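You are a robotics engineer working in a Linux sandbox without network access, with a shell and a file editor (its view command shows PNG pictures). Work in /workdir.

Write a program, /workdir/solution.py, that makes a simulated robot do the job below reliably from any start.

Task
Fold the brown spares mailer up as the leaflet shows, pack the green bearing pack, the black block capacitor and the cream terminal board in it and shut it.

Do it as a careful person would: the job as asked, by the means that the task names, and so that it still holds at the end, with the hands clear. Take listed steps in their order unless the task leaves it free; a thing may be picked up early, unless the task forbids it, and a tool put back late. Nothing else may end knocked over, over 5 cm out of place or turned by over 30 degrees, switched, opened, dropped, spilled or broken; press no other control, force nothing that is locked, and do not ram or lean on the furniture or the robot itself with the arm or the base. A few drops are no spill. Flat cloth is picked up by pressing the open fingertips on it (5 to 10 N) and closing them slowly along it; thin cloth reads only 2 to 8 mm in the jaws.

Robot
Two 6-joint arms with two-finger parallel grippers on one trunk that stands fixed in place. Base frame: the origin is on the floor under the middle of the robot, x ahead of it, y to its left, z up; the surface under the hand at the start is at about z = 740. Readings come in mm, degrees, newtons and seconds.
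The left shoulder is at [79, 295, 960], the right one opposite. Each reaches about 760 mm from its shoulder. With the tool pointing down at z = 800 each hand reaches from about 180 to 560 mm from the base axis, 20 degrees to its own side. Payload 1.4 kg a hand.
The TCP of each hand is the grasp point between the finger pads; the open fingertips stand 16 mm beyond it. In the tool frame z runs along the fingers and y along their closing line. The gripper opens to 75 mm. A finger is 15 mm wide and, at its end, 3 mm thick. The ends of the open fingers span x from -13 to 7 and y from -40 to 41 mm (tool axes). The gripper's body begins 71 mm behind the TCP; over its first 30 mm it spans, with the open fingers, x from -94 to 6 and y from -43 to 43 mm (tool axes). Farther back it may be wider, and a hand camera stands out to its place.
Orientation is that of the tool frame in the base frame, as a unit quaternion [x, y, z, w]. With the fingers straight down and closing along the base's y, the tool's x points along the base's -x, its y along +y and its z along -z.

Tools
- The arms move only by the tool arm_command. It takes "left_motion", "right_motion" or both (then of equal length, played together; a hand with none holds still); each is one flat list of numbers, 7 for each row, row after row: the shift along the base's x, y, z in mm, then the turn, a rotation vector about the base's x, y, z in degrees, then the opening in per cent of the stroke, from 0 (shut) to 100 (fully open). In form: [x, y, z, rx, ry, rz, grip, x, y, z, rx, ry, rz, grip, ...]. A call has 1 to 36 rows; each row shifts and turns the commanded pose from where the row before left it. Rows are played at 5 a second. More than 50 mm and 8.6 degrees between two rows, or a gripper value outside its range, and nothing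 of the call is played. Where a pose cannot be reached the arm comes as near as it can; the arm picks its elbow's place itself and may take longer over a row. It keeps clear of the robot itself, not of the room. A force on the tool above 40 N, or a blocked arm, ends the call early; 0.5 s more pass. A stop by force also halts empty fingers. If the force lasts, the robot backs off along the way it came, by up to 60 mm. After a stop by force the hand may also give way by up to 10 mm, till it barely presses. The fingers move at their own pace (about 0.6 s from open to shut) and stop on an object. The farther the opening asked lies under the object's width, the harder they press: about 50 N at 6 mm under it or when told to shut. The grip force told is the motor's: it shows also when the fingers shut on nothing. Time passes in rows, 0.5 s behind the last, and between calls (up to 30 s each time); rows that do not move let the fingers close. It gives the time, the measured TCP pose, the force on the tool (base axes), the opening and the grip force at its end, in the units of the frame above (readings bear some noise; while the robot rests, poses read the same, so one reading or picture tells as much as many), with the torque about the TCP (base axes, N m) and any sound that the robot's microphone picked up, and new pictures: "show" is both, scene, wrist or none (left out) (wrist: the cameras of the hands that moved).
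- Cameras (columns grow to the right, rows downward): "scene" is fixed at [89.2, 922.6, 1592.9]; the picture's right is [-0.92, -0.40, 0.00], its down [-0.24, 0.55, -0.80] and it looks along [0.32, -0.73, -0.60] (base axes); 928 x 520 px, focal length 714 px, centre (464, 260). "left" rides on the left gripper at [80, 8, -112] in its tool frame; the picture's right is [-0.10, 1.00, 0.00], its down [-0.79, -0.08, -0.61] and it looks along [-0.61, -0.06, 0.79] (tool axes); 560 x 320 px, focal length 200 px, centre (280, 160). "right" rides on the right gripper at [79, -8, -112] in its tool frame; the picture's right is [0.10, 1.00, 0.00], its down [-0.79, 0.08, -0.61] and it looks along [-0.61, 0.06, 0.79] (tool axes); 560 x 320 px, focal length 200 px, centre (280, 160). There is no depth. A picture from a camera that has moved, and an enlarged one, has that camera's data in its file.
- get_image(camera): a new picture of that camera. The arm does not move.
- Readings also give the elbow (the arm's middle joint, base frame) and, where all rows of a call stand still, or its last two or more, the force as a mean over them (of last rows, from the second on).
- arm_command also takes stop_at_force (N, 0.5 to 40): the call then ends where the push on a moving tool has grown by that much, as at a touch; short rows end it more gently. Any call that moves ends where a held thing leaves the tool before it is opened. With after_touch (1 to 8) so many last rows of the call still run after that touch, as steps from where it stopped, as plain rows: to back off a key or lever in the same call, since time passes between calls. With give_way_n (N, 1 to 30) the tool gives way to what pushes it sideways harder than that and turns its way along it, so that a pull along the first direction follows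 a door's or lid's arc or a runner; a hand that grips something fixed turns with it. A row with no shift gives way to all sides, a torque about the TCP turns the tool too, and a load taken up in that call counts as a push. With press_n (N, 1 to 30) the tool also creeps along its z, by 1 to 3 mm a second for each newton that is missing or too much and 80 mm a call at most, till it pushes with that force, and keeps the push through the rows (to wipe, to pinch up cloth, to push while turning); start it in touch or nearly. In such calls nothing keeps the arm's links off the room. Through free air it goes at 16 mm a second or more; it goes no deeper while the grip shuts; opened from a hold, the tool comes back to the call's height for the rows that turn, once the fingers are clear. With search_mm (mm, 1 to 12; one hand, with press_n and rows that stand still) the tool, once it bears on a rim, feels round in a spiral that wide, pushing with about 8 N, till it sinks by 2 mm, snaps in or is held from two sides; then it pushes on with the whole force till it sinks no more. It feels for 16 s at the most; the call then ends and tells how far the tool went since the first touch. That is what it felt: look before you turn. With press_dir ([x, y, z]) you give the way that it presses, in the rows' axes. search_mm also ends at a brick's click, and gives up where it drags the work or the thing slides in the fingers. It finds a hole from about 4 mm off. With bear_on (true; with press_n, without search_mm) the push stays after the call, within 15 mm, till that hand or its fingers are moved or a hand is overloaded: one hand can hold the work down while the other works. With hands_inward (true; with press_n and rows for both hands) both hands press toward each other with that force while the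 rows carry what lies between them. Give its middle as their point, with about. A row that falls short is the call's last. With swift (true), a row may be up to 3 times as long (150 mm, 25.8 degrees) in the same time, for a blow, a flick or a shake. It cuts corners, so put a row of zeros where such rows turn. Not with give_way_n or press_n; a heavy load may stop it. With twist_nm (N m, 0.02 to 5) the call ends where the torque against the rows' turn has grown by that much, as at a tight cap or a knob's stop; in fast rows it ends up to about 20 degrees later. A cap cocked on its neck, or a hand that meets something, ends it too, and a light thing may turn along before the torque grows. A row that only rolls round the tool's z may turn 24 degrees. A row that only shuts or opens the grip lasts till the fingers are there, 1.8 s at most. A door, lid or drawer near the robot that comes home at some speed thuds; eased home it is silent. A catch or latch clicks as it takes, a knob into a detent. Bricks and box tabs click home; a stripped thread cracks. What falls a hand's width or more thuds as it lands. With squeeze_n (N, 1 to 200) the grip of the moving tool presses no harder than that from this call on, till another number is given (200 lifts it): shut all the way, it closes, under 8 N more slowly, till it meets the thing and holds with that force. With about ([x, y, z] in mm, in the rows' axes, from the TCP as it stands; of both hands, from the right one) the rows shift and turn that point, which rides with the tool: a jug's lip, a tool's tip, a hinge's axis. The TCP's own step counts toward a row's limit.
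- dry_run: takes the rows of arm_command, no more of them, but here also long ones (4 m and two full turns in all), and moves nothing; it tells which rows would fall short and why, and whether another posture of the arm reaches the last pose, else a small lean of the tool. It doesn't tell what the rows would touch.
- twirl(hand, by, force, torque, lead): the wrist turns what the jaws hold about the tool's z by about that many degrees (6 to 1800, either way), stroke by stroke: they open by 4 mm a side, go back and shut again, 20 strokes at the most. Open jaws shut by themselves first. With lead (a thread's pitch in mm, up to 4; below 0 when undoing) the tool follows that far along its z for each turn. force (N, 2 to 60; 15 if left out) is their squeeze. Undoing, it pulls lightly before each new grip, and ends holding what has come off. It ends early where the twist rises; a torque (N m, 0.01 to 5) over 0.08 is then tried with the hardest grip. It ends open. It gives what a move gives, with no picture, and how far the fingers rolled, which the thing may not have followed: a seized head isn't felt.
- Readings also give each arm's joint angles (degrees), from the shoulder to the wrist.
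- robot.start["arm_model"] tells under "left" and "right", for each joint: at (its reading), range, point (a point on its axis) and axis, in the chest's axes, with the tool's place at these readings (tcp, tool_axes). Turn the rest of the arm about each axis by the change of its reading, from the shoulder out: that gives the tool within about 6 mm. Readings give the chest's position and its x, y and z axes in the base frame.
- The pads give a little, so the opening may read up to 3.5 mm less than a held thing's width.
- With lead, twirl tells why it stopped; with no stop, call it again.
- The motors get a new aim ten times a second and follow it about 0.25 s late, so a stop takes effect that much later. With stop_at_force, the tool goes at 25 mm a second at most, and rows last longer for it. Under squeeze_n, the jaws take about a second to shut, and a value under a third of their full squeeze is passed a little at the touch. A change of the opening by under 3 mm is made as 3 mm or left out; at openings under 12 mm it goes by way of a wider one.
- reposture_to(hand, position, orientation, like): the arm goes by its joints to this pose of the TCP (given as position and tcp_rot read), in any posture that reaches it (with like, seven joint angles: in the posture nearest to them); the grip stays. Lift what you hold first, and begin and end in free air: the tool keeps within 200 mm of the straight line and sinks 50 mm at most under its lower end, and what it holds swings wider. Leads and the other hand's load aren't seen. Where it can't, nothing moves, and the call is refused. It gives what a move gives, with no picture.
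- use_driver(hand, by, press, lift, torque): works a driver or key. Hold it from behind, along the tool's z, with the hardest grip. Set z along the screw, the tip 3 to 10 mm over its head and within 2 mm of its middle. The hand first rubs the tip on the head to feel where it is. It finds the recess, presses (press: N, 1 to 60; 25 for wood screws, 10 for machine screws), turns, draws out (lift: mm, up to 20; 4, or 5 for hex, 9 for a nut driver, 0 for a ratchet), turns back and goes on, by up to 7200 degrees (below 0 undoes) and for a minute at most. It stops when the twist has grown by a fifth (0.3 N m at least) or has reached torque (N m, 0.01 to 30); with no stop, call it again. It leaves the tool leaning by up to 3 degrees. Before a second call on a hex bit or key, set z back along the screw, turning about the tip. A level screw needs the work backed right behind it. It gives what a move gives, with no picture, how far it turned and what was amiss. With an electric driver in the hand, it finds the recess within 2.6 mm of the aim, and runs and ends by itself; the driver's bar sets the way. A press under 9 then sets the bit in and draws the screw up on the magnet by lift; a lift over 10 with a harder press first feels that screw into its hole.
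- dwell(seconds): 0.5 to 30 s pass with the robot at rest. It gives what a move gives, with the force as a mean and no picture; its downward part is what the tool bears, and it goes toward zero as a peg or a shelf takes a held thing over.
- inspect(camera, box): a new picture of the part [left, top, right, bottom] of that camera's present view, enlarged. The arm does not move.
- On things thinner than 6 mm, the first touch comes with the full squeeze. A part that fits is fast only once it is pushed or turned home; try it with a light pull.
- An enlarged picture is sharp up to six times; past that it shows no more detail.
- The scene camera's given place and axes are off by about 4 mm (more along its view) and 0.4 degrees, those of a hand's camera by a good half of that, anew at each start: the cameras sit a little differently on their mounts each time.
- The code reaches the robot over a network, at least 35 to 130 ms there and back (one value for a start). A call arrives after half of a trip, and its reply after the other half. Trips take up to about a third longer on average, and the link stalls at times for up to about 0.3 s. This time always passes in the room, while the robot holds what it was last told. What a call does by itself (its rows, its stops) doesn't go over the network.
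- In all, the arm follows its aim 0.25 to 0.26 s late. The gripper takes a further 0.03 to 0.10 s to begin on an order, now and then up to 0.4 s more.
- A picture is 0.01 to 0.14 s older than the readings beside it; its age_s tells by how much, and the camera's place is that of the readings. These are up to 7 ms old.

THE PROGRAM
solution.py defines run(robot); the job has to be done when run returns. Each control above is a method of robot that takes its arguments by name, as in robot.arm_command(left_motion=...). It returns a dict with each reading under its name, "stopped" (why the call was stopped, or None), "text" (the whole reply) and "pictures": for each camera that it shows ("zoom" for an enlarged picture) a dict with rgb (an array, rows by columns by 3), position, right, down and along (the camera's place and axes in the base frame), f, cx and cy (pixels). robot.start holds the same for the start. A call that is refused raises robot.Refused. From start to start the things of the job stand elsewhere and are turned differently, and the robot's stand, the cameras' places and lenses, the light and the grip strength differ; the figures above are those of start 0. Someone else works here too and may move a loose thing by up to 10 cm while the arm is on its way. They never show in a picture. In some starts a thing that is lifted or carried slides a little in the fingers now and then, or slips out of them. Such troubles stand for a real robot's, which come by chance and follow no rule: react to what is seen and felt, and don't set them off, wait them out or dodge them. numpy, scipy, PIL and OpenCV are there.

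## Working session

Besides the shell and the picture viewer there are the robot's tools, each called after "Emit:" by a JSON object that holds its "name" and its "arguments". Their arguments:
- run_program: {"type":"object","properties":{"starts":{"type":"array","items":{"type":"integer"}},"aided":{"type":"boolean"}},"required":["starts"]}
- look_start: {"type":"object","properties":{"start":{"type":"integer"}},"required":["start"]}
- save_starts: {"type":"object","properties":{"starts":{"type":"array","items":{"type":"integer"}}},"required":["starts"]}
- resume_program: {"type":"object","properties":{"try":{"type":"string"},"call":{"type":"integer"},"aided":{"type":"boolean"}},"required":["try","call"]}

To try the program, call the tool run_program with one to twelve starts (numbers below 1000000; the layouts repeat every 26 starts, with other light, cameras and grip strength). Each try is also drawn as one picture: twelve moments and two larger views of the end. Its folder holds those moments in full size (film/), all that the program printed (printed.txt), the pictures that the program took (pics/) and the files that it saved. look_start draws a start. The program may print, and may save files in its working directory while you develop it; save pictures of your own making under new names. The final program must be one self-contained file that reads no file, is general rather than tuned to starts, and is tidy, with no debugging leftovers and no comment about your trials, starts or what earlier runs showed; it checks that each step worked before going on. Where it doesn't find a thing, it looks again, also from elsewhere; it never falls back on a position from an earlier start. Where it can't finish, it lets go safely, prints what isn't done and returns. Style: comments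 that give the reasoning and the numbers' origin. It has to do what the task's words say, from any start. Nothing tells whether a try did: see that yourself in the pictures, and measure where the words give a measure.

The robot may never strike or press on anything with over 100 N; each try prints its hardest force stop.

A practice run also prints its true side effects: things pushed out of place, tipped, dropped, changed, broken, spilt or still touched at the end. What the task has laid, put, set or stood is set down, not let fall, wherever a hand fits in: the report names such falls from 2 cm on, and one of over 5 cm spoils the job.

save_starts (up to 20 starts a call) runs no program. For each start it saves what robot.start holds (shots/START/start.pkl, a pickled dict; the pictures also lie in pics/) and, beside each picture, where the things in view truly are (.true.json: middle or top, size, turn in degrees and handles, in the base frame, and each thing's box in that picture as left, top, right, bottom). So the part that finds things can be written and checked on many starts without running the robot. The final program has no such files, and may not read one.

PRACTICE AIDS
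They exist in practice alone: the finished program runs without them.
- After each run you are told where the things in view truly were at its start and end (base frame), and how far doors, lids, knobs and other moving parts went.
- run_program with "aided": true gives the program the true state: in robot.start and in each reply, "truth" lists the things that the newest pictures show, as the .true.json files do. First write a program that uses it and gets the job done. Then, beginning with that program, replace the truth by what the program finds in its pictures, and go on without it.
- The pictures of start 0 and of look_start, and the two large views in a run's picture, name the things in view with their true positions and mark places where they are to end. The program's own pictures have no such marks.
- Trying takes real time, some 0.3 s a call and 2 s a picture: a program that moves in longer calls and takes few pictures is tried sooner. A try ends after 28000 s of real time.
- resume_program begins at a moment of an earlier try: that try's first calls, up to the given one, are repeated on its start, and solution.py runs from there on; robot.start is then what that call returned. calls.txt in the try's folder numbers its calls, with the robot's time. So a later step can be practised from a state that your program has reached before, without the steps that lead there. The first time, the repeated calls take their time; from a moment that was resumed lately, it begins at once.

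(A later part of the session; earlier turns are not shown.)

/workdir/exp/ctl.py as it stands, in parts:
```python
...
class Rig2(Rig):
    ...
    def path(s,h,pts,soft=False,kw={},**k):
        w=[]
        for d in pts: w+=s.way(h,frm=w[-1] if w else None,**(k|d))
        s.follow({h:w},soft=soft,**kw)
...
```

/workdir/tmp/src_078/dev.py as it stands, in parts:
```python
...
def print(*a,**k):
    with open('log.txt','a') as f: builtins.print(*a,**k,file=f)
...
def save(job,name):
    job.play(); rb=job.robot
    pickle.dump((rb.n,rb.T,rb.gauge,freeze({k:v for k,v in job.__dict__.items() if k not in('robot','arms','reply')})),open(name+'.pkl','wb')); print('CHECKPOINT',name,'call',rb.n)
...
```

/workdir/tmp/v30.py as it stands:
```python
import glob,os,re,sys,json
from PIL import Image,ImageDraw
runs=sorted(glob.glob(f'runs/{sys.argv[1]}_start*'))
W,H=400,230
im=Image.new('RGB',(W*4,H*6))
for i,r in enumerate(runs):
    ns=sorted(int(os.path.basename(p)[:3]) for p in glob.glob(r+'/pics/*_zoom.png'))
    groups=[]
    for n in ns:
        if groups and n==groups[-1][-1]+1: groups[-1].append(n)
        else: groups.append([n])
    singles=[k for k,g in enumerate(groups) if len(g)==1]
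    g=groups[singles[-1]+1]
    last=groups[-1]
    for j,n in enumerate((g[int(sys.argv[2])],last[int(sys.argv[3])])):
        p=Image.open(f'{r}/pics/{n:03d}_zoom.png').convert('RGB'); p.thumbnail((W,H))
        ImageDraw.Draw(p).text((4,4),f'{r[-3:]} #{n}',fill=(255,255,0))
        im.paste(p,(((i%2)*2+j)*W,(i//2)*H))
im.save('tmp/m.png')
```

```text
truly, at the end (base frame, mm): brown spares mailer middle [408.0, -1.0, 741.0], turned -84.0 degrees; green bearing pack middle [410.0, -2.0, 752.0], turned 95.0 degrees; brown spares mailer inside top [412.0, 0.0, 743.0], turned -84.0 degrees; cream terminal board middle [412.0, -45.0, 754.0], turned -175.0 degrees; brown spares mailer left wall top middle [400.0, 84.0, 800.0], turned to 81.5 degrees (shut 90.0, open 0.0); brown spares mailer right wall top middle [417.0, -85.0, 800.0], turned to 80.5 degrees (shut 90.0, open 0.0); brown spares mailer right front ear middle [385.0, -88.0, 770.0], turned to 89.5 degrees (shut 90.0, open 0.0); brown spares mailer left front ear middle [368.0, 81.0, 770.0], turned to 89.5 degrees (shut 90.0, open 0.0); brown spares mailer left outer wall middle [400.0, 88.0, 771.0], turned to 89.6 degrees (shut 90.0, open 0.0); brown spares mailer left lid wing middle [401.0, 75.0, 776.0], turned to 92.7 degrees (shut 90.0, open 0.0); brown spares mailer left inner wall middle [401.0, 80.0, 772.0], turned to 97.7 degrees (shut 90.0, open 0.0); brown spares mailer right outer wall middle [417.0, -89.0, 771.0], turned to 89.6 degrees (shut 90.0, open 0.0); brown spares mailer right lid wing middle [416.0, -76.0, 776.0], turned to 92.6 degrees (shut 90.0, open 0.0); brown spares mailer right inner wall middle [416.0, -82.0, 772.0], turned to 98.7 degrees (shut 90.0, open 0.0); brown spares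 mailer left back ear middle [431.0, 87.0, 769.0], turned to 89.5 degrees (shut 90.0, open 0.0); brown spares mailer right back ear middle [447.0, -82.0, 769.0], turned to 89.5 degrees (shut 90.0, open 0.0)
truly, parts that move: brown spares mailer left inner wall turns from 90 (shut) to 0 (open) degrees: 0 at the start, -0.4 to 103.6 on the way, 97.7 at the end; brown spares mailer left wall top turns from 90 (shut) to 0 (open) degrees: 0 at the start, 0 to 98.5 on the way, 81.5 at the end; brown spares mailer left outer wall turns from 90 (shut) to 0 (open) degrees: -0 at the start, -0.1 to 90.4 on the way, 89.6 at the end; brown spares mailer left front ear turns from 90 (shut) to 0 (open) degrees: -0 at the start, -32.4 to 150.5 on the way, 89.5 at the end; brown spares mailer left back ear turns from 90 (shut) to 0 (open) degrees: 0 at the start, -1.2 to 143.9 on the way, 89.5 at the end; brown spares mailer front wall turns from 90 (shut) to 0 (open) degrees: 0 at the start, -0.2 to 148 on the way, 89.1 at the end; brown spares mailer left lid wing turns from 90 (shut) to 0 (open) degrees: 0 at the start, 0 to 158.3 on the way, 92.7 at the end; brown spares mailer back wall turns from 90 (shut) to 0 (open) degrees: -0 at the start, -0.1 to 134.9 on the way, 91.3 at the end

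start 173: the program ran to its end; ended at 874 s after 425 calls; force stops 1, the hardest at 40 N; side effects: none; picture: runs/079_start173/film.png
truly, at the start (base frame, mm): brown spares mailer middle [493.0, 22.0, 742.0], turned -141.0 degrees; green bearing pack middle [439.0, 220.0, 749.0], turned -101.0 degrees; brown spares mailer inside top [495.0, 19.0, 743.0], turned -141.0 degrees; black block capacitor middle [455.0, 365.0, 750.0], turned 79.0 degrees; cream terminal board middle [405.0, -329.0, 751.0], turned -33.0 degrees; brown spares mailer right inner wall middle [351.0, -92.0, 742.0], turned to -0.0 degrees (shut 90.0, open 0.0); brown spares mailer right wall top middle [376.0, -72.0, 742.0], turned to -0.0 degrees (shut 90.0, open 0.0); brown spares mailer right outer wall middle [401.0, -52.0, 742.0], turned to -0.0 degrees (shut 90.0, open 0.0); brown spares mailer right front ear middle [354.0, 18.0, 742.0], turned to -0.0 degrees (shut 90.0, open 0.0); brown spares mailer right back ear middle [460.0, -113.0, 742.0], turned to -0.0 degrees (shut 90.0, open 0.0); brown spares mailer right lid wing middle [523.0, -172.0, 742.0], turned to -0.0 degrees (shut 90.0, open 0.0); brown spares mailer front wall middle [439.0, 88.0, 742.0], turned to -0.0 degrees (shut 90.0, open 0.0); brown spares mailer back wall middle [547.0, -45.0, 742.0], turned to -0.1 degrees (shut 90.0, open 0.0); brown spares mailer lid middle [599.0, -110.0, 742.0], turned to -0.0 degrees (shut 90.0, open 0.0); brown spares mailer left front ear middle [525.0, 156.0, 742.0], turned to -0.0 degrees (shut 90.0, open 0.0); brown spares mailer left outer wall middle [584.0, 96.0, 742.0], turned to -0.0 degrees (shut 90.0, open 0.0)
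truly, at the end (base frame, mm): brown spares mailer middle [410.0, -9.0, 741.0], turned -91.0 degrees; green bearing pack middle [406.0, -8.0, 752.0], turned 178.0 degrees; brown spares mailer inside top [414.0, -9.0, 743.0], turned -91.0 degrees; cream terminal board middle [408.0, -51.0, 754.0], turned 178.0 degrees; brown spares mailer right wall top middle [408.0, -94.0, 800.0], turned to 82.6 degrees (shut 90.0, open 0.0); brown spares mailer left wall top middle [412.0, 77.0, 800.0], turned to 80.8 degrees (shut 90.0, open 0.0); brown spares mailer right front ear middle [376.0, -93.0, 770.0], turned to 89.5 degrees (shut 90.0, open 0.0); brown spares mailer right outer wall middle [408.0, -97.0, 771.0], turned to 89.6 degrees (shut 90.0, open 0.0); brown spares mailer right lid wing middle [408.0, -84.0, 776.0], turned to 93.1 degrees (shut 90.0, open 0.0); brown spares mailer right inner wall middle [408.0, -90.0, 772.0], turned to 96.6 degrees (shut 90.0, open 0.0); brown spares mailer left front ear middle [380.0, 77.0, 770.0], turned to 89.5 degrees (shut 90.0, open 0.0); brown spares mailer left outer wall middle [412.0, 80.0, 771.0], turned to 89.6 degrees (shut 90.0, open 0.0); brown spares mailer left lid wing middle [412.0, 67.0, 776.0], turned to 94.8 degrees (shut 90.0, open 0.0); brown spares mailer left inner wall middle [412.0, 73.0, 772.0], turned to 98.4 degrees (shut 90.0, open 0.0); brown spares mailer right back ear middle [439.0, -94.0, 769.0], turned to 89.5 degrees (shut 90.0, open 0.0); brown spares mailer lid middle [410.0, -9.0, 797.0], turned to 91.1 degrees (shut 90.0, open 0.0)
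truly, parts that move: brown spares mailer right inner wall turns from 90 (shut) to 0 (open) degrees: -0 at the start, -0.3 to 106.9 on the way, 96.6 at the end; brown spares mailer right wall top turns from 90 (shut) to 0 (open) degrees: -0 at the start, -0 to 98.6 on the way, 82.6 at the end; brown spares mailer right outer wall turns from 90 (shut) to 0 (open) degrees: -0 at the start, -0.1 to 90.5 on the way, 89.6 at the end; brown spares mailer right front ear turns from 90 (shut) to 0 (open) degrees: -0 at the start, -33.5 to 149.6 on the way, 89.5 at the end; brown spares mailer right back ear turns from 90 (shut) to 0 (open) degrees: -0 at the start, -7.3 to 153.3 on the way, 89.5 at the end; brown spares mailer right lid wing turns from 90 (shut) to 0 (open) degrees: -0 at the start, -0.6 to 157.9 on the way, 93.1 at the end; brown spares mailer front wall turns from 90 (shut) to 0 (open) degrees: -0 at the start, -0.2 to 148.2 on the way, 89.1 at the end; brown spares mailer back wall turns from 90 (shut) to 0 (open) degrees: -0.1 at the start, -0.1 to 138.3 on the way, 91.3 at the end

start 174: the program ran to its end; ended at 923 s after 456 calls; force stops 1, the hardest at 40 N; side effects: none; picture: runs/079_start174/film.png
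truly, at the start (base frame, mm): brown spares mailer middle [469.0, -72.0, 741.0], turned -87.0 degrees; green bearing pack middle [523.0, 262.0, 749.0], turned -70.0 degrees; brown spares mailer inside top [473.0, -72.0, 743.0], turned -87.0 degrees; black block capacitor middle [696.0, 104.0, 750.0], turned 13.0 degrees; cream terminal board middle [407.0, -386.0, 751.0], turned -152.0 degrees; brown spares mailer right front ear middle [391.0, -186.0, 741.0], turned to -0.0 degrees (shut 90.0, open 0.0); brown spares mailer front wall middle [384.0, -76.0, 741.0], turned to 0.0 degrees (shut 90.0, open 0.0); brown spares mailer right outer wall middle [475.0, -189.0, 741.0], turned to -0.0 degrees (shut 90.0, open 0.0); brown spares mailer right wall top middle [477.0, -222.0, 741.0], turned to 0.0 degrees (shut 90.0, open 0.0); brown spares mailer right inner wall middle [478.0, -254.0, 741.0], turned to 0.0 degrees (shut 90.0, open 0.0); brown spares mailer right back ear middle [559.0, -178.0, 741.0], turned to 0.0 degrees (shut 90.0, open 0.0); brown spares mailer left front ear middle [380.0, 33.0, 741.0], turned to -0.0 degrees (shut 90.0, open 0.0); brown spares mailer back wall middle [555.0, -68.0, 741.0], turned to -0.0 degrees (shut 90.0, open 0.0); brown spares mailer left outer wall middle [463.0, 45.0, 741.0], turned to -0.0 degrees (shut 90.0, open 0.0); brown spares mailer left wall top middle [462.0, 78.0, 741.0], turned to 0.0 degrees (shut 90.0, open 0.0); brown spares mailer right lid wing middle [644.0, -162.0, 741.0], turned to 0.0 degrees (shut 90.0, open 0.0)
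truly, at the end (base frame, mm): brown spares mailer middle [424.0, -5.0, 741.0], turned -89.0 degrees; green bearing pack middle [422.0, -8.0, 752.0], turned -87.0 degrees; brown spares mailer inside top [428.0, -5.0, 743.0], turned -89.0 degrees; brown spares mailer right wall top middle [426.0, -90.0, 800.0], turned to 80.9 degrees (shut 90.0, open 0.0); brown spares mailer left wall top middle [422.0, 80.0, 800.0], turned to 81.5 degrees (shut 90.0, open 0.0); brown spares mailer right front ear middle [394.0, -91.0, 770.0], turned to 89.5 degrees (shut 90.0, open 0.0); brown spares mailer left front ear middle [390.0, 80.0, 770.0], turned to 89.5 degrees (shut 90.0, open 0.0); brown spares mailer right outer wall middle [426.0, -93.0, 771.0], turned to 89.6 degrees (shut 90.0, open 0.0); brown spares mailer right lid wing middle [426.0, -81.0, 776.0], turned to 92.7 degrees (shut 90.0, open 0.0); brown spares mailer right inner wall middle [426.0, -86.0, 772.0], turned to 98.3 degrees (shut 90.0, open 0.0); brown spares mailer left outer wall middle [422.0, 84.0, 771.0], turned to 89.6 degrees (shut 90.0, open 0.0); brown spares mailer left lid wing middle [422.0, 71.0, 776.0], turned to 93.7 degrees (shut 90.0, open 0.0); brown spares mailer left inner wall middle [422.0, 77.0, 772.0], turned to 97.7 degrees (shut 90.0, open 0.0); brown spares mailer right back ear middle [457.0, -89.0, 769.0], turned to 89.5 degrees (shut 90.0, open 0.0); brown spares mailer left back ear middle [453.0, 81.0, 769.0], turned to 89.5 degrees (shut 90.0, open 0.0); brown spares mailer lid middle [424.0, -5.0, 797.0], turned to 91.1 degrees (shut 90.0, open 0.0)
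truly, parts that move: brown spares mailer right front ear turns from 90 (shut) to 0 (open) degrees: -0 at the start, -26.7 to 153.3 on the way, 89.5 at the end; brown spares mailer front wall turns from 90 (shut) to 0 (open) degrees: 0 at the start, -0.3 to 145.9 on the way, 89.1 at the end; brown spares mailer right outer wall turns from 90 (shut) to 0 (open) degrees: -0 at the start, -0.1 to 90.4 on the way, 89.6 at the end; brown spares mailer right wall top turns from 90 (shut) to 0 (open) degrees: 0 at the start, 0 to 94 on the way, 80.9 at the end; brown spares mailer right inner wall turns from 90 (shut) to 0 (open) degrees: 0 at the start, -0.4 to 105.3 on the way, 98.3 at the end; brown spares mailer right back ear turns from 90 (shut) to 0 (open) degrees: 0 at the start, -4.1 to 146 on the way, 89.5 at the end; brown spares mailer left front ear turns from 90 (shut) to 0 (open) degrees: -0 at the start, -26.7 to 149.3 on the way, 89.5 at the end; brown spares mailer back wall turns from 90 (shut) to 0 (open) degrees: -0 at the start, -0.1 to 136.7 on the way, 91.3 at the end

start 177: the program ran to its end; ended at 910 s after 432 calls; force stops 0; side effects: none; picture: runs/079_start177/film.png
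truly, at the start (base frame, mm): brown spares mailer middle [417.0, 68.0, 742.0], turned -74.0 degrees; green bearing pack middle [324.0, 344.0, 749.0], turned -179.0 degrees; brown spares mailer inside top [421.0, 69.0, 743.0], turned -74.0 degrees; black block capacitor middle [467.0, 368.0, 750.0], turned -173.0 degrees; cream terminal board middle [501.0, -198.0, 751.0], turned -19.0 degrees; brown spares mailer right front ear middle [366.0, -61.0, 742.0], turned to -0.0 degrees (shut 90.0, open 0.0); brown spares mailer front wall middle [335.0, 45.0, 742.0], turned to -0.0 degrees (shut 90.0, open 0.0); brown spares mailer left inner wall middle [367.0, 243.0, 742.0], turned to -0.0 degrees (shut 90.0, open 0.0); brown spares mailer left wall top middle [376.0, 212.0, 742.0], turned to -0.0 degrees (shut 90.0, open 0.0); brown spares mailer left front ear middle [306.0, 151.0, 742.0], turned to -0.0 degrees (shut 90.0, open 0.0); brown spares mailer left outer wall middle [385.0, 181.0, 742.0], turned to -0.0 degrees (shut 90.0, open 0.0); brown spares mailer right outer wall middle [449.0, -45.0, 742.0], turned to -0.0 degrees (shut 90.0, open 0.0); brown spares mailer right wall top middle [458.0, -76.0, 742.0], turned to -0.0 degrees (shut 90.0, open 0.0); brown spares mailer left back ear middle [468.0, 197.0, 742.0], turned to -0.0 degrees (shut 90.0, open 0.0); brown spares mailer right inner wall middle [467.0, -106.0, 742.0], turned to -0.0 degrees (shut 90.0, open 0.0); brown spares mailer right back ear middle [528.0, -14.0, 742.0], turned to -0.0 degrees (shut 90.0, open 0.0)
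truly, at the end (base frame, mm): brown spares mailer middle [411.0, 3.0, 741.0], turned -90.0 degrees; green bearing pack middle [407.0, 0.0, 752.0], turned -1.0 degrees; brown spares mailer inside top [415.0, 3.0, 743.0], turned -90.0 degrees; black block capacitor middle [408.0, 46.0, 753.0], turned -1.0 degrees; cream terminal board middle [407.0, -43.0, 754.0], turned 179.0 degrees; brown spares mailer left wall top middle [412.0, 88.0, 800.0], turned to 82.0 degrees (shut 90.0, open 0.0); brown spares mailer right wall top middle [411.0, -82.0, 800.0], turned to 82.3 degrees (shut 90.0, open 0.0); brown spares mailer left outer wall middle [412.0, 91.0, 771.0], turned to 89.6 degrees (shut 90.0, open 0.0); brown spares mailer right outer wall middle [411.0, -86.0, 771.0], turned to 89.6 degrees (shut 90.0, open 0.0); brown spares mailer left lid wing middle [412.0, 78.0, 776.0], turned to 94.0 degrees (shut 90.0, open 0.0); brown spares mailer left inner wall middle [412.0, 84.0, 772.0], turned to 97.2 degrees (shut 90.0, open 0.0); brown spares mailer right lid wing middle [411.0, -73.0, 776.0], turned to 92.9 degrees (shut 90.0, open 0.0); brown spares mailer right inner wall middle [411.0, -78.0, 772.0], turned to 96.9 degrees (shut 90.0, open 0.0); brown spares mailer lid middle [412.0, 3.0, 797.0], turned to 91.4 degrees (shut 90.0, open 0.0); brown spares mailer front wall middle [354.0, 3.0, 770.0], turned to 89.3 degrees (shut 90.0, open 0.0); brown spares mailer tuck flap middle [357.0, 3.0, 769.0], turned to 88.1 degrees (shut 90.0, open 0.0)
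truly, parts that move: brown spares mailer right front ear turns from 90 (shut) to 0 (open) degrees: -0 at the start, -23.7 to 149 on the way, 89.5 at the end; brown spares mailer front wall turns from 90 (shut) to 0 (open) degrees: -0 at the start, -0 to 144.9 on the way, 89.3 at the end; brown spares mailer left inner wall turns from 90 (shut) to 0 (open) degrees: -0 at the start, -0.3 to 103.5 on the way, 97.2 at the end; brown spares mailer left wall top turns from 90 (shut) to 0 (open) degrees: -0 at the start, -0.1 to 98.1 on the way, 82 at the end; brown spares mailer left front ear turns from 90 (shut) to 0 (open) degrees: -0 at the start, -23.7 to 151.9 on the way, 89.5 at the end; brown spares mailer left outer wall turns from 90 (shut) to 0 (open) degrees: -0 at the start, -0.1 to 90.6 on the way, 89.6 at the end; brown spares mailer right outer wall turns from 90 (shut) to 0 (open) degrees: -0 at the start, -0.1 to 90.4 on the way, 89.6 at the end; brown spares mailer right wall top turns from 90 (shut) to 0 (open) degrees: -0 at the start, -0.1 to 98.9 on the way, 82.3 at the end

start 180: the program ran to its end; ended at 1013 s after 476 calls; force stops 3, the hardest at 40 N; side effects: none; picture: runs/079_start180/film.png
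truly, at the start (base frame, mm): brown spares mailer middle [499.0, -73.0, 742.0], turned 59.0 degrees; green bearing pack middle [474.0, 231.0, 749.0], turned 51.0 degrees; brown spares mailer inside top [496.0, -71.0, 743.0], turned 59.0 degrees; black block capacitor middle [620.0, 203.0, 750.0], turned -24.0 degrees; cream terminal board middle [536.0, -452.0, 751.0], turned 161.0 degrees; brown spares mailer tuck flap middle [286.0, 57.0, 742.0], turned to 0.0 degrees (shut 90.0, open 0.0); brown spares mailer lid middle [355.0, 15.0, 742.0], turned to -0.0 degrees (shut 90.0, open 0.0); brown spares mailer right lid wing middle [405.0, 99.0, 742.0], turned to -0.0 degrees (shut 90.0, open 0.0); brown spares mailer left lid wing middle [303.0, -68.0, 742.0], turned to -0.0 degrees (shut 90.0, open 0.0); brown spares mailer back wall middle [426.0, -29.0, 742.0], turned to -0.1 degrees (shut 90.0, open 0.0); brown spares mailer right back ear middle [484.0, 64.0, 742.0], turned to -0.0 degrees (shut 90.0, open 0.0); brown spares mailer left back ear middle [370.0, -123.0, 742.0], turned to -0.0 degrees (shut 90.0, open 0.0); brown spares mailer left inner wall middle [405.0, -228.0, 742.0], turned to -0.0 degrees (shut 90.0, open 0.0); brown spares mailer left wall top middle [421.0, -201.0, 742.0], turned to -0.0 degrees (shut 90.0, open 0.0); brown spares mailer left outer wall middle [438.0, -173.0, 742.0], turned to -0.0 degrees (shut 90.0, open 0.0); brown spares mailer right outer wall middle [560.0, 27.0, 742.0], turned to -0.0 degrees (shut 90.0, open 0.0)
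truly, at the end (base frame, mm): brown spares mailer middle [419.0, 19.0, 741.0], turned -89.0 degrees; green bearing pack middle [419.0, 20.0, 752.0], turned 1.0 degrees; brown spares mailer inside top [423.0, 20.0, 743.0], turned -89.0 degrees; black block capacitor middle [415.0, 66.0, 753.0], turned -179.0 degrees; cream terminal board middle [415.0, -23.0, 754.0], turned 1.0 degrees; brown spares mailer left wall top middle [418.0, 105.0, 800.0], turned to 80.9 degrees (shut 90.0, open 0.0); brown spares mailer right wall top middle [420.0, -66.0, 800.0], turned to 80.9 degrees (shut 90.0, open 0.0); brown spares mailer left front ear middle [386.0, 104.0, 770.0], turned to 89.5 degrees (shut 90.0, open 0.0); brown spares mailer left outer wall middle [418.0, 108.0, 771.0], turned to 89.6 degrees (shut 90.0, open 0.0); brown spares mailer left lid wing middle [418.0, 95.0, 776.0], turned to 94.2 degrees (shut 90.0, open 0.0); brown spares mailer left inner wall middle [418.0, 101.0, 772.0], turned to 98.3 degrees (shut 90.0, open 0.0); brown spares mailer right front ear middle [388.0, -66.0, 770.0], turned to 89.5 degrees (shut 90.0, open 0.0); brown spares mailer right outer wall middle [420.0, -69.0, 771.0], turned to 89.6 degrees (shut 90.0, open 0.0); brown spares mailer right lid wing middle [420.0, -56.0, 776.0], turned to 93.5 degrees (shut 90.0, open 0.0); brown spares mailer right inner wall middle [420.0, -62.0, 772.0], turned to 98.3 degrees (shut 90.0, open 0.0); brown spares mailer left back ear middle [449.0, 105.0, 769.0], turned to 89.5 degrees (shut 90.0, open 0.0)
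truly, parts that move: brown spares mailer tuck flap turns from 90 (shut) to 0 (open) degrees: 0 at the start, -1.3 to 123.8 on the way, 88.5 at the end; brown spares mailer lid turns from 90 (shut) to 0 (open) degrees: -0 at the start, -46.9 to 91.1 on the way, 91.1 at the end; brown spares mailer right lid wing turns from 90 (shut) to 0 (open) degrees: -0 at the start, -0 to 158.4 on the way, 93.5 at the end; brown spares mailer left lid wing turns from 90 (shut) to 0 (open) degrees: -0 at the start, -0 to 159.3 on the way, 94.2 at the end; brown spares mailer back wall turns from 90 (shut) to 0 (open) degrees: -0.1 at the start, -0.1 to 139.3 on the way, 91.3 at the end; brown spares mailer right back ear turns from 90 (shut) to 0 (open) degrees: -0 at the start, -9.3 to 147.5 on the way, 89.5 at the end; brown spares mailer left back ear turns from 90 (shut) to 0 (open) degrees: -0 at the start, -1.6 to 151.7 on the way, 89.5 at the end; brown spares mailer left inner wall turns from 90 (shut) to 0 (open) degrees: -0 at the start, -0.3 to 105.1 on the way, 98.3 at the end
```

```bash
cd /workdir; for d in runs/079_start*; do echo "$d: [$(cat $d/printed.txt | head -3)]"; done; cmp solution.py runs/079_start156/solution.py && echo same; python3 tmp/v30.py 079 1 2
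# how many pick-ups did each try need? (single zooms = close-ups)
python3 - <<'E'
import glob,os
for r in sorted(glob.glob('runs/07[89]_start*')):
    ns=sorted(int(os.path.basename(p)[:3]) for p in glob.glob(r+'/pics/*_zoom.png'))
    g=[]
    for n in ns:
        if g and n==g[-1][-1]+1: g[-1].append(n)
        else: g.append([n])
    print(r[-3:], ''.join(str(min(len(x),9)) for x in g))
E
```

```text
runs/079_start156: []
runs/079_start157: []
runs/079_start160: []
runs/079_start162: []
runs/079_start164: []
runs/079_start166: []
runs/079_start168: []
runs/079_start170: []
runs/079_start173: []
runs/079_start174: []
runs/079_start177: []
runs/079_start180: []
same
124 11111111133333333333333333113111131133333
127 11111111333333333333333113113191133333
129 1111113333333333333331131131133333
132 1111113333333333333333331131131133333
133 1111113333333333333333333331131131133333
135 111133333333333331131131133333
137 11113333333333333333331131131131133333
139 11172191911333333333333311311311321333
141 1111113333333333333331131131133333
143 1111113333333333333331131131133333
146 1111111133333333333333331131131133333
149 111111333333333333331131131133333
156 111111113333333332133331131131133333
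157 1111113333333333333333331131131133333
160 111133333333333333331131131133333
162 11111133333333333333331131131133333
164 111111111111111133333333333331131131133333
166 11111133333333333331131131133333
168 1111111133333333333321331131131133333
170 111111111333333333333331131131133333
173 111111333333333333333331131131133333
174 119111111333333333333333311311311213333
177 11111133333333333333311311911311333333
180 1111113333333333333333331131131133333
```

View /workdir/tmp/m.png

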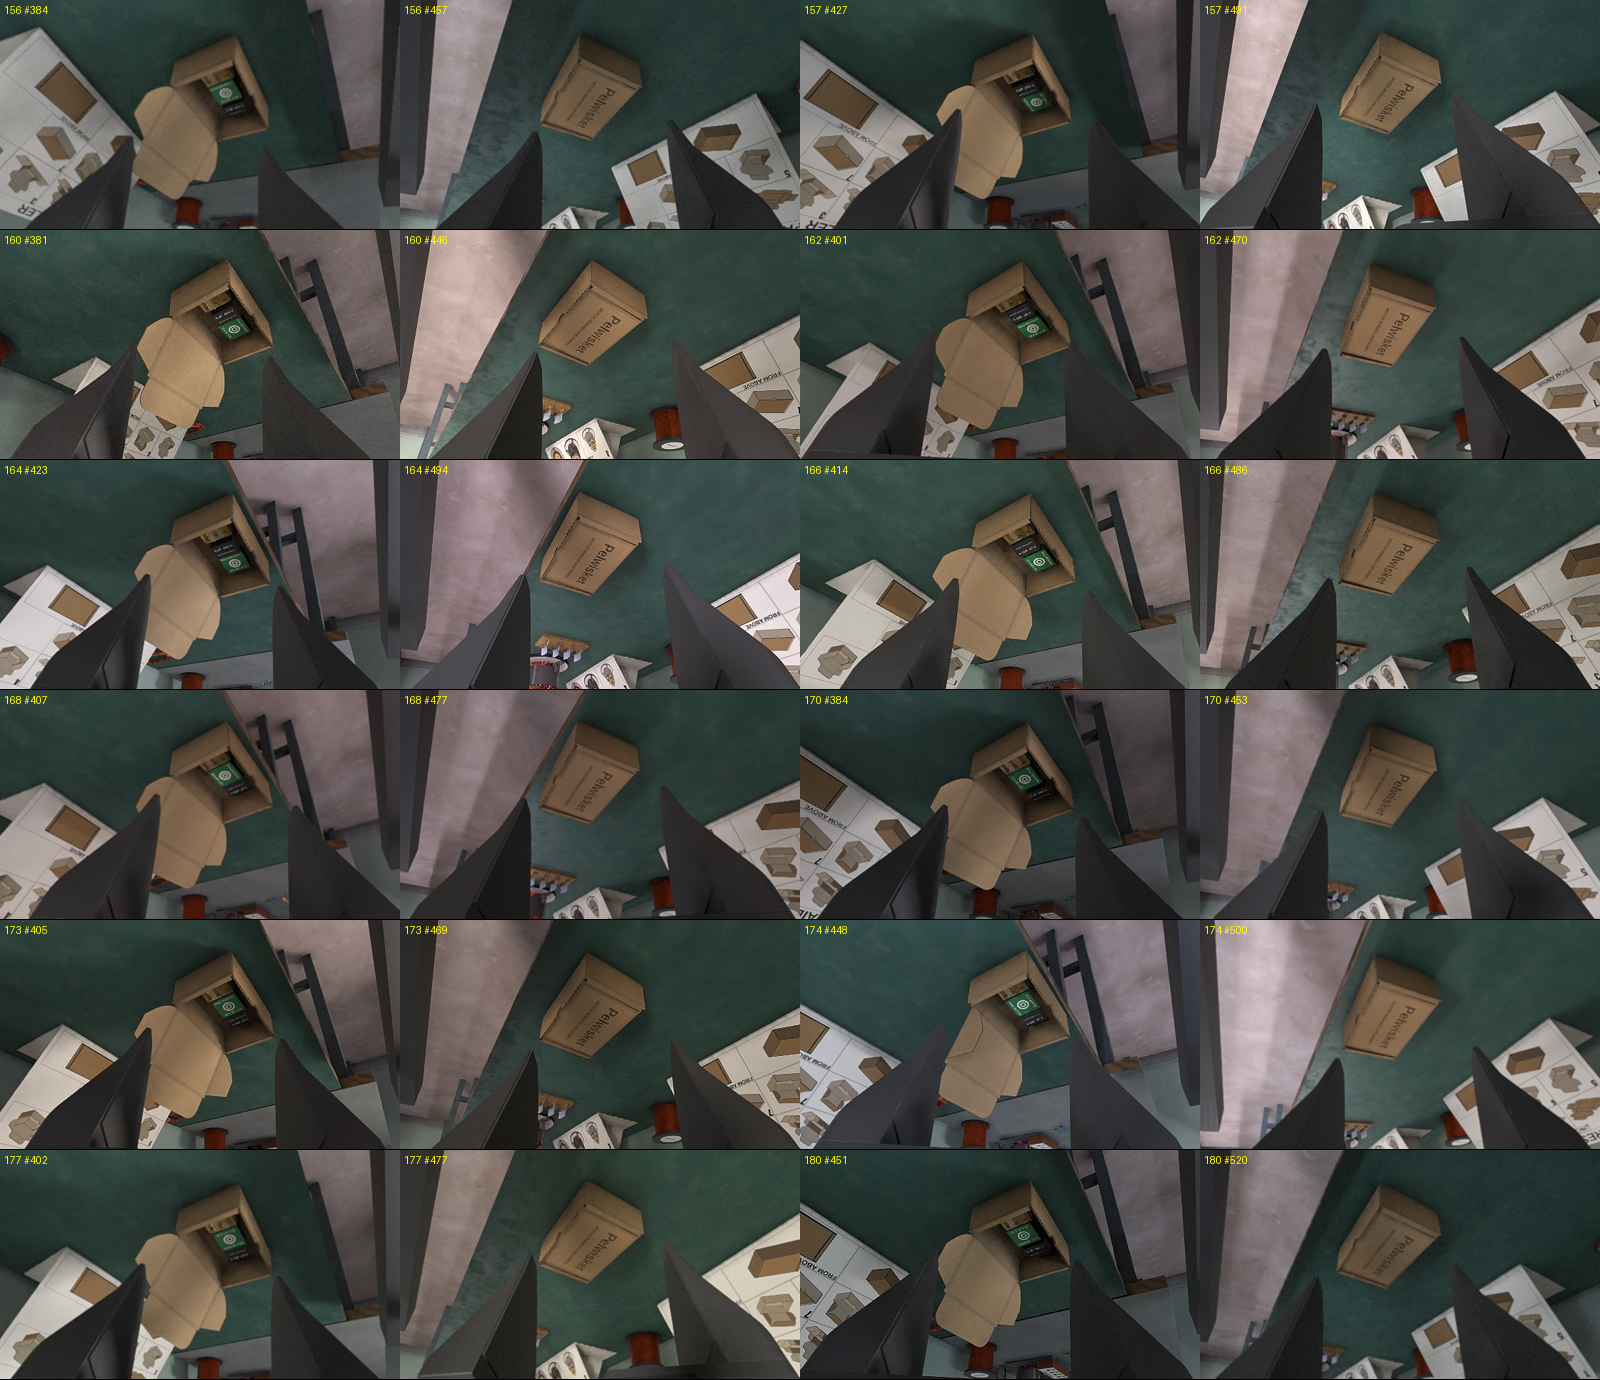

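```bash
cd /workdir && sed -n 1317,1362p solution.py; sed -n 1505,1537p solution.py; cat > tmp/v31.py <<'E'
import glob,os
from PIL import Image,ImageDraw
W,H=228,140
runs=['078_start124','078_start127','078_start137','079_start177']
im=Image.new('RGB',(W*8,H*len(runs)*2))
for i,r in enumerate(runs):
    r='runs/'+r
    ns=sorted(int(os.path.basename(p)[:3]) for p in glob.glob(r+'/pics/*_zoom.png'))
    g=[]
    for n in ns:
        if g and n==g[-1][-1]+1: g[-1].append(n)
        else: g.append([n])
    s=''.join(str(min(len(x),9)) for x in g)
    k=s.index('3311')+2
    pick=[x[0] if len(x)==1 else x[1] for x in g[k:-4]][:16]
    for j,n in enumerate(pick):
        p=Image.open(f'{r}/pics/{n:03d}_zoom.png').convert('RGB'); p.thumbnail((W,H))
        ImageDraw.Draw(p).text((4,4),f'{r[-3:]} #{n}',fill=(255,255,0))
        im.paste(p,((j%8)*W,(2*i+j//8)*H))
im.save('tmp/m.png')
E
python3 tmp/v31.py
```

```text
        """Take up a part. Gives the grip's bearing and lean, the part's width in the jaws and how
        far toward the camera's side it lies off the pads, or None if no such grip is in reach."""
        sought = False      # whether a second search has borne out its place
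        for _ in range(6):
            if not (grips := self.grips(arm, part, quarters, leans)):
                return None
            hover, axes = grip_pose(part.centre, part.floor, *grips[0])
            boxed = self.packed(part) and self.box.angles["front wall"] > 60
            self.give_room(arm)
            arm.swing(hover + (25 + 35 * boxed) * Z - 35 * axes[:, 2], axes, OPEN).wait(2)
            self.play()
            if not (self.close_up(arm, part) or sought):
                self.lift(arm, 150)
                before = part.centre
                self.find(part)
                sought = np.linalg.norm(part.centre - before) < 6
                continue
            near = [grip for grip in self.grips(arm, part, quarters, leans)
                    if abs(wrap(grip[0] - grips[0][0])) < 35]
            if not near or np.linalg.norm(part.centre - hover[:2]) > 25:
                continue
            bearing, lean = near[0]
            p, axes = grip_pose(part.centre, part.floor, bearing, lean)
            part.blocked.append((part.centre, bearing))     # unless the hand gets all the way down
            arm.to(p + 27 * Z, axes)
            self.settle(arm, 2)
            arm.to(p, speed=60)
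            self.settle(arm, 2.5, 1)
            part.blocked.pop()
            off = arm.miss() @ turn(Z, bearing) @ X
            if arm.miss()[2] > -7:      # else a fingertip stands on something
                arm.wait(4, 0)
                self.play()
                # Across the capacitor the fingers fit between its lugs, 9 mm in.
                width = part.size[int(abs(sin(bearing - part.yaw)) < 0.7)]
                if -14 < arm.opening - width < 4 + 50 * abs(sin(2 * (bearing - part.yaw))):
                    arm.source, width = (p, axes), arm.opening + 1.5
                    arm.to(by=(32 + 42 * boxed) * Z, speed=80)
                    if boxed:
                        arm.to(self.box.frame(arm).at(170, -12, 82))
                    return bearing, lean, width, off
            arm.wait(3, OPEN).to(by=(50 + 25 * boxed) * Z)
            sought = False
        raise Dropped(f"the {part.name} could not be picked up")

    def lower(self, arm, p, axes, width):
        self.set_down(arm, p, axes, width, box.way(slide, 0, 0))
        p = p + box.way(slide, 0, 0)
        for last in (False, False, True):
            part.centre, part.yaw, part.floor = box.at(x + slide, -3, 0)[:2], self.box.yaw + 90, floor
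            arm.to(p + f.way(0, -3, 75), speed=80)
            if side == arm.side:    # upright, so that its camera sees all of the part over the side wall
                arm.to(*grip_pose(f.at(28, -6, 0)[:2], floor + 75, outward, 0))
            arm.wait(2)
            self.play()
            self.close_up(arm, part)
            out = np.max(side * self.in_box(part)[:, 0]) - ROW
            if out < 4.5 or last:
                break
            arm.to(p + f.way(0, -3, 75), axes).to(p + 3 * Z, speed=70).wait(4, 0)
            p = p - box.way(side * out, 0, 0)
            self.slide_part(arm, p, box.way(-side, 0, 0))
            arm.to().wait(2, width + 9)
        self.lift(arm, 130)

    def pack(self):
        """A part that slipped is picked up again, from the table or, if that can be done, from the box."""
        left, first, right = sorted(self.parts, key=lambda part: -part.centre[1])
        for part, side in ((first, 0), (left, -1), (right, 1)):
            was_in = False
            for _ in range(7):
                if not (laid := self.attempt(self.pack_part, part, side, (left.size[1] - right.size[1]) / 2)):
                    self.find(part)
                self.look()
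                if self.packed(part) and (laid or was_in):
                    break
                was_in = self.packed(part)
            else:
                raise Stuck(f"the {part.name} could not be packed")
```

View /workdir/tmp/m.png

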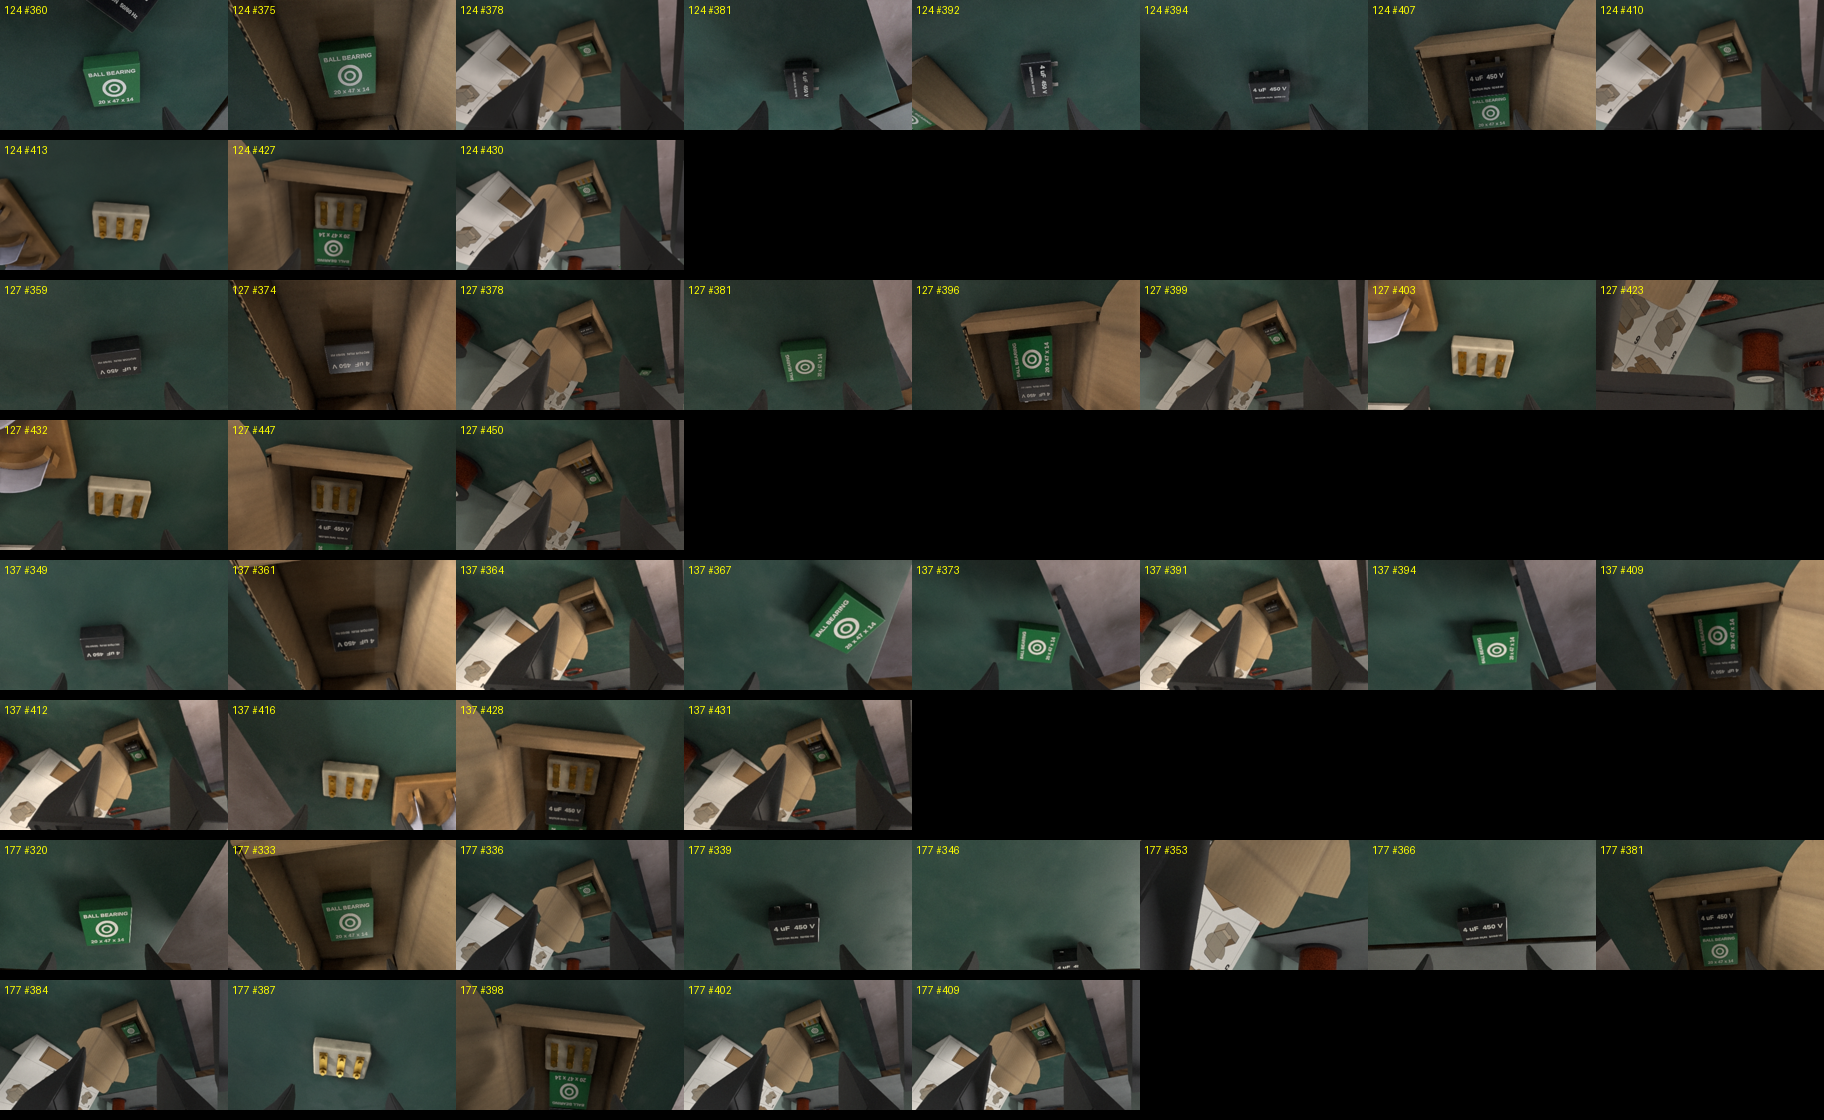

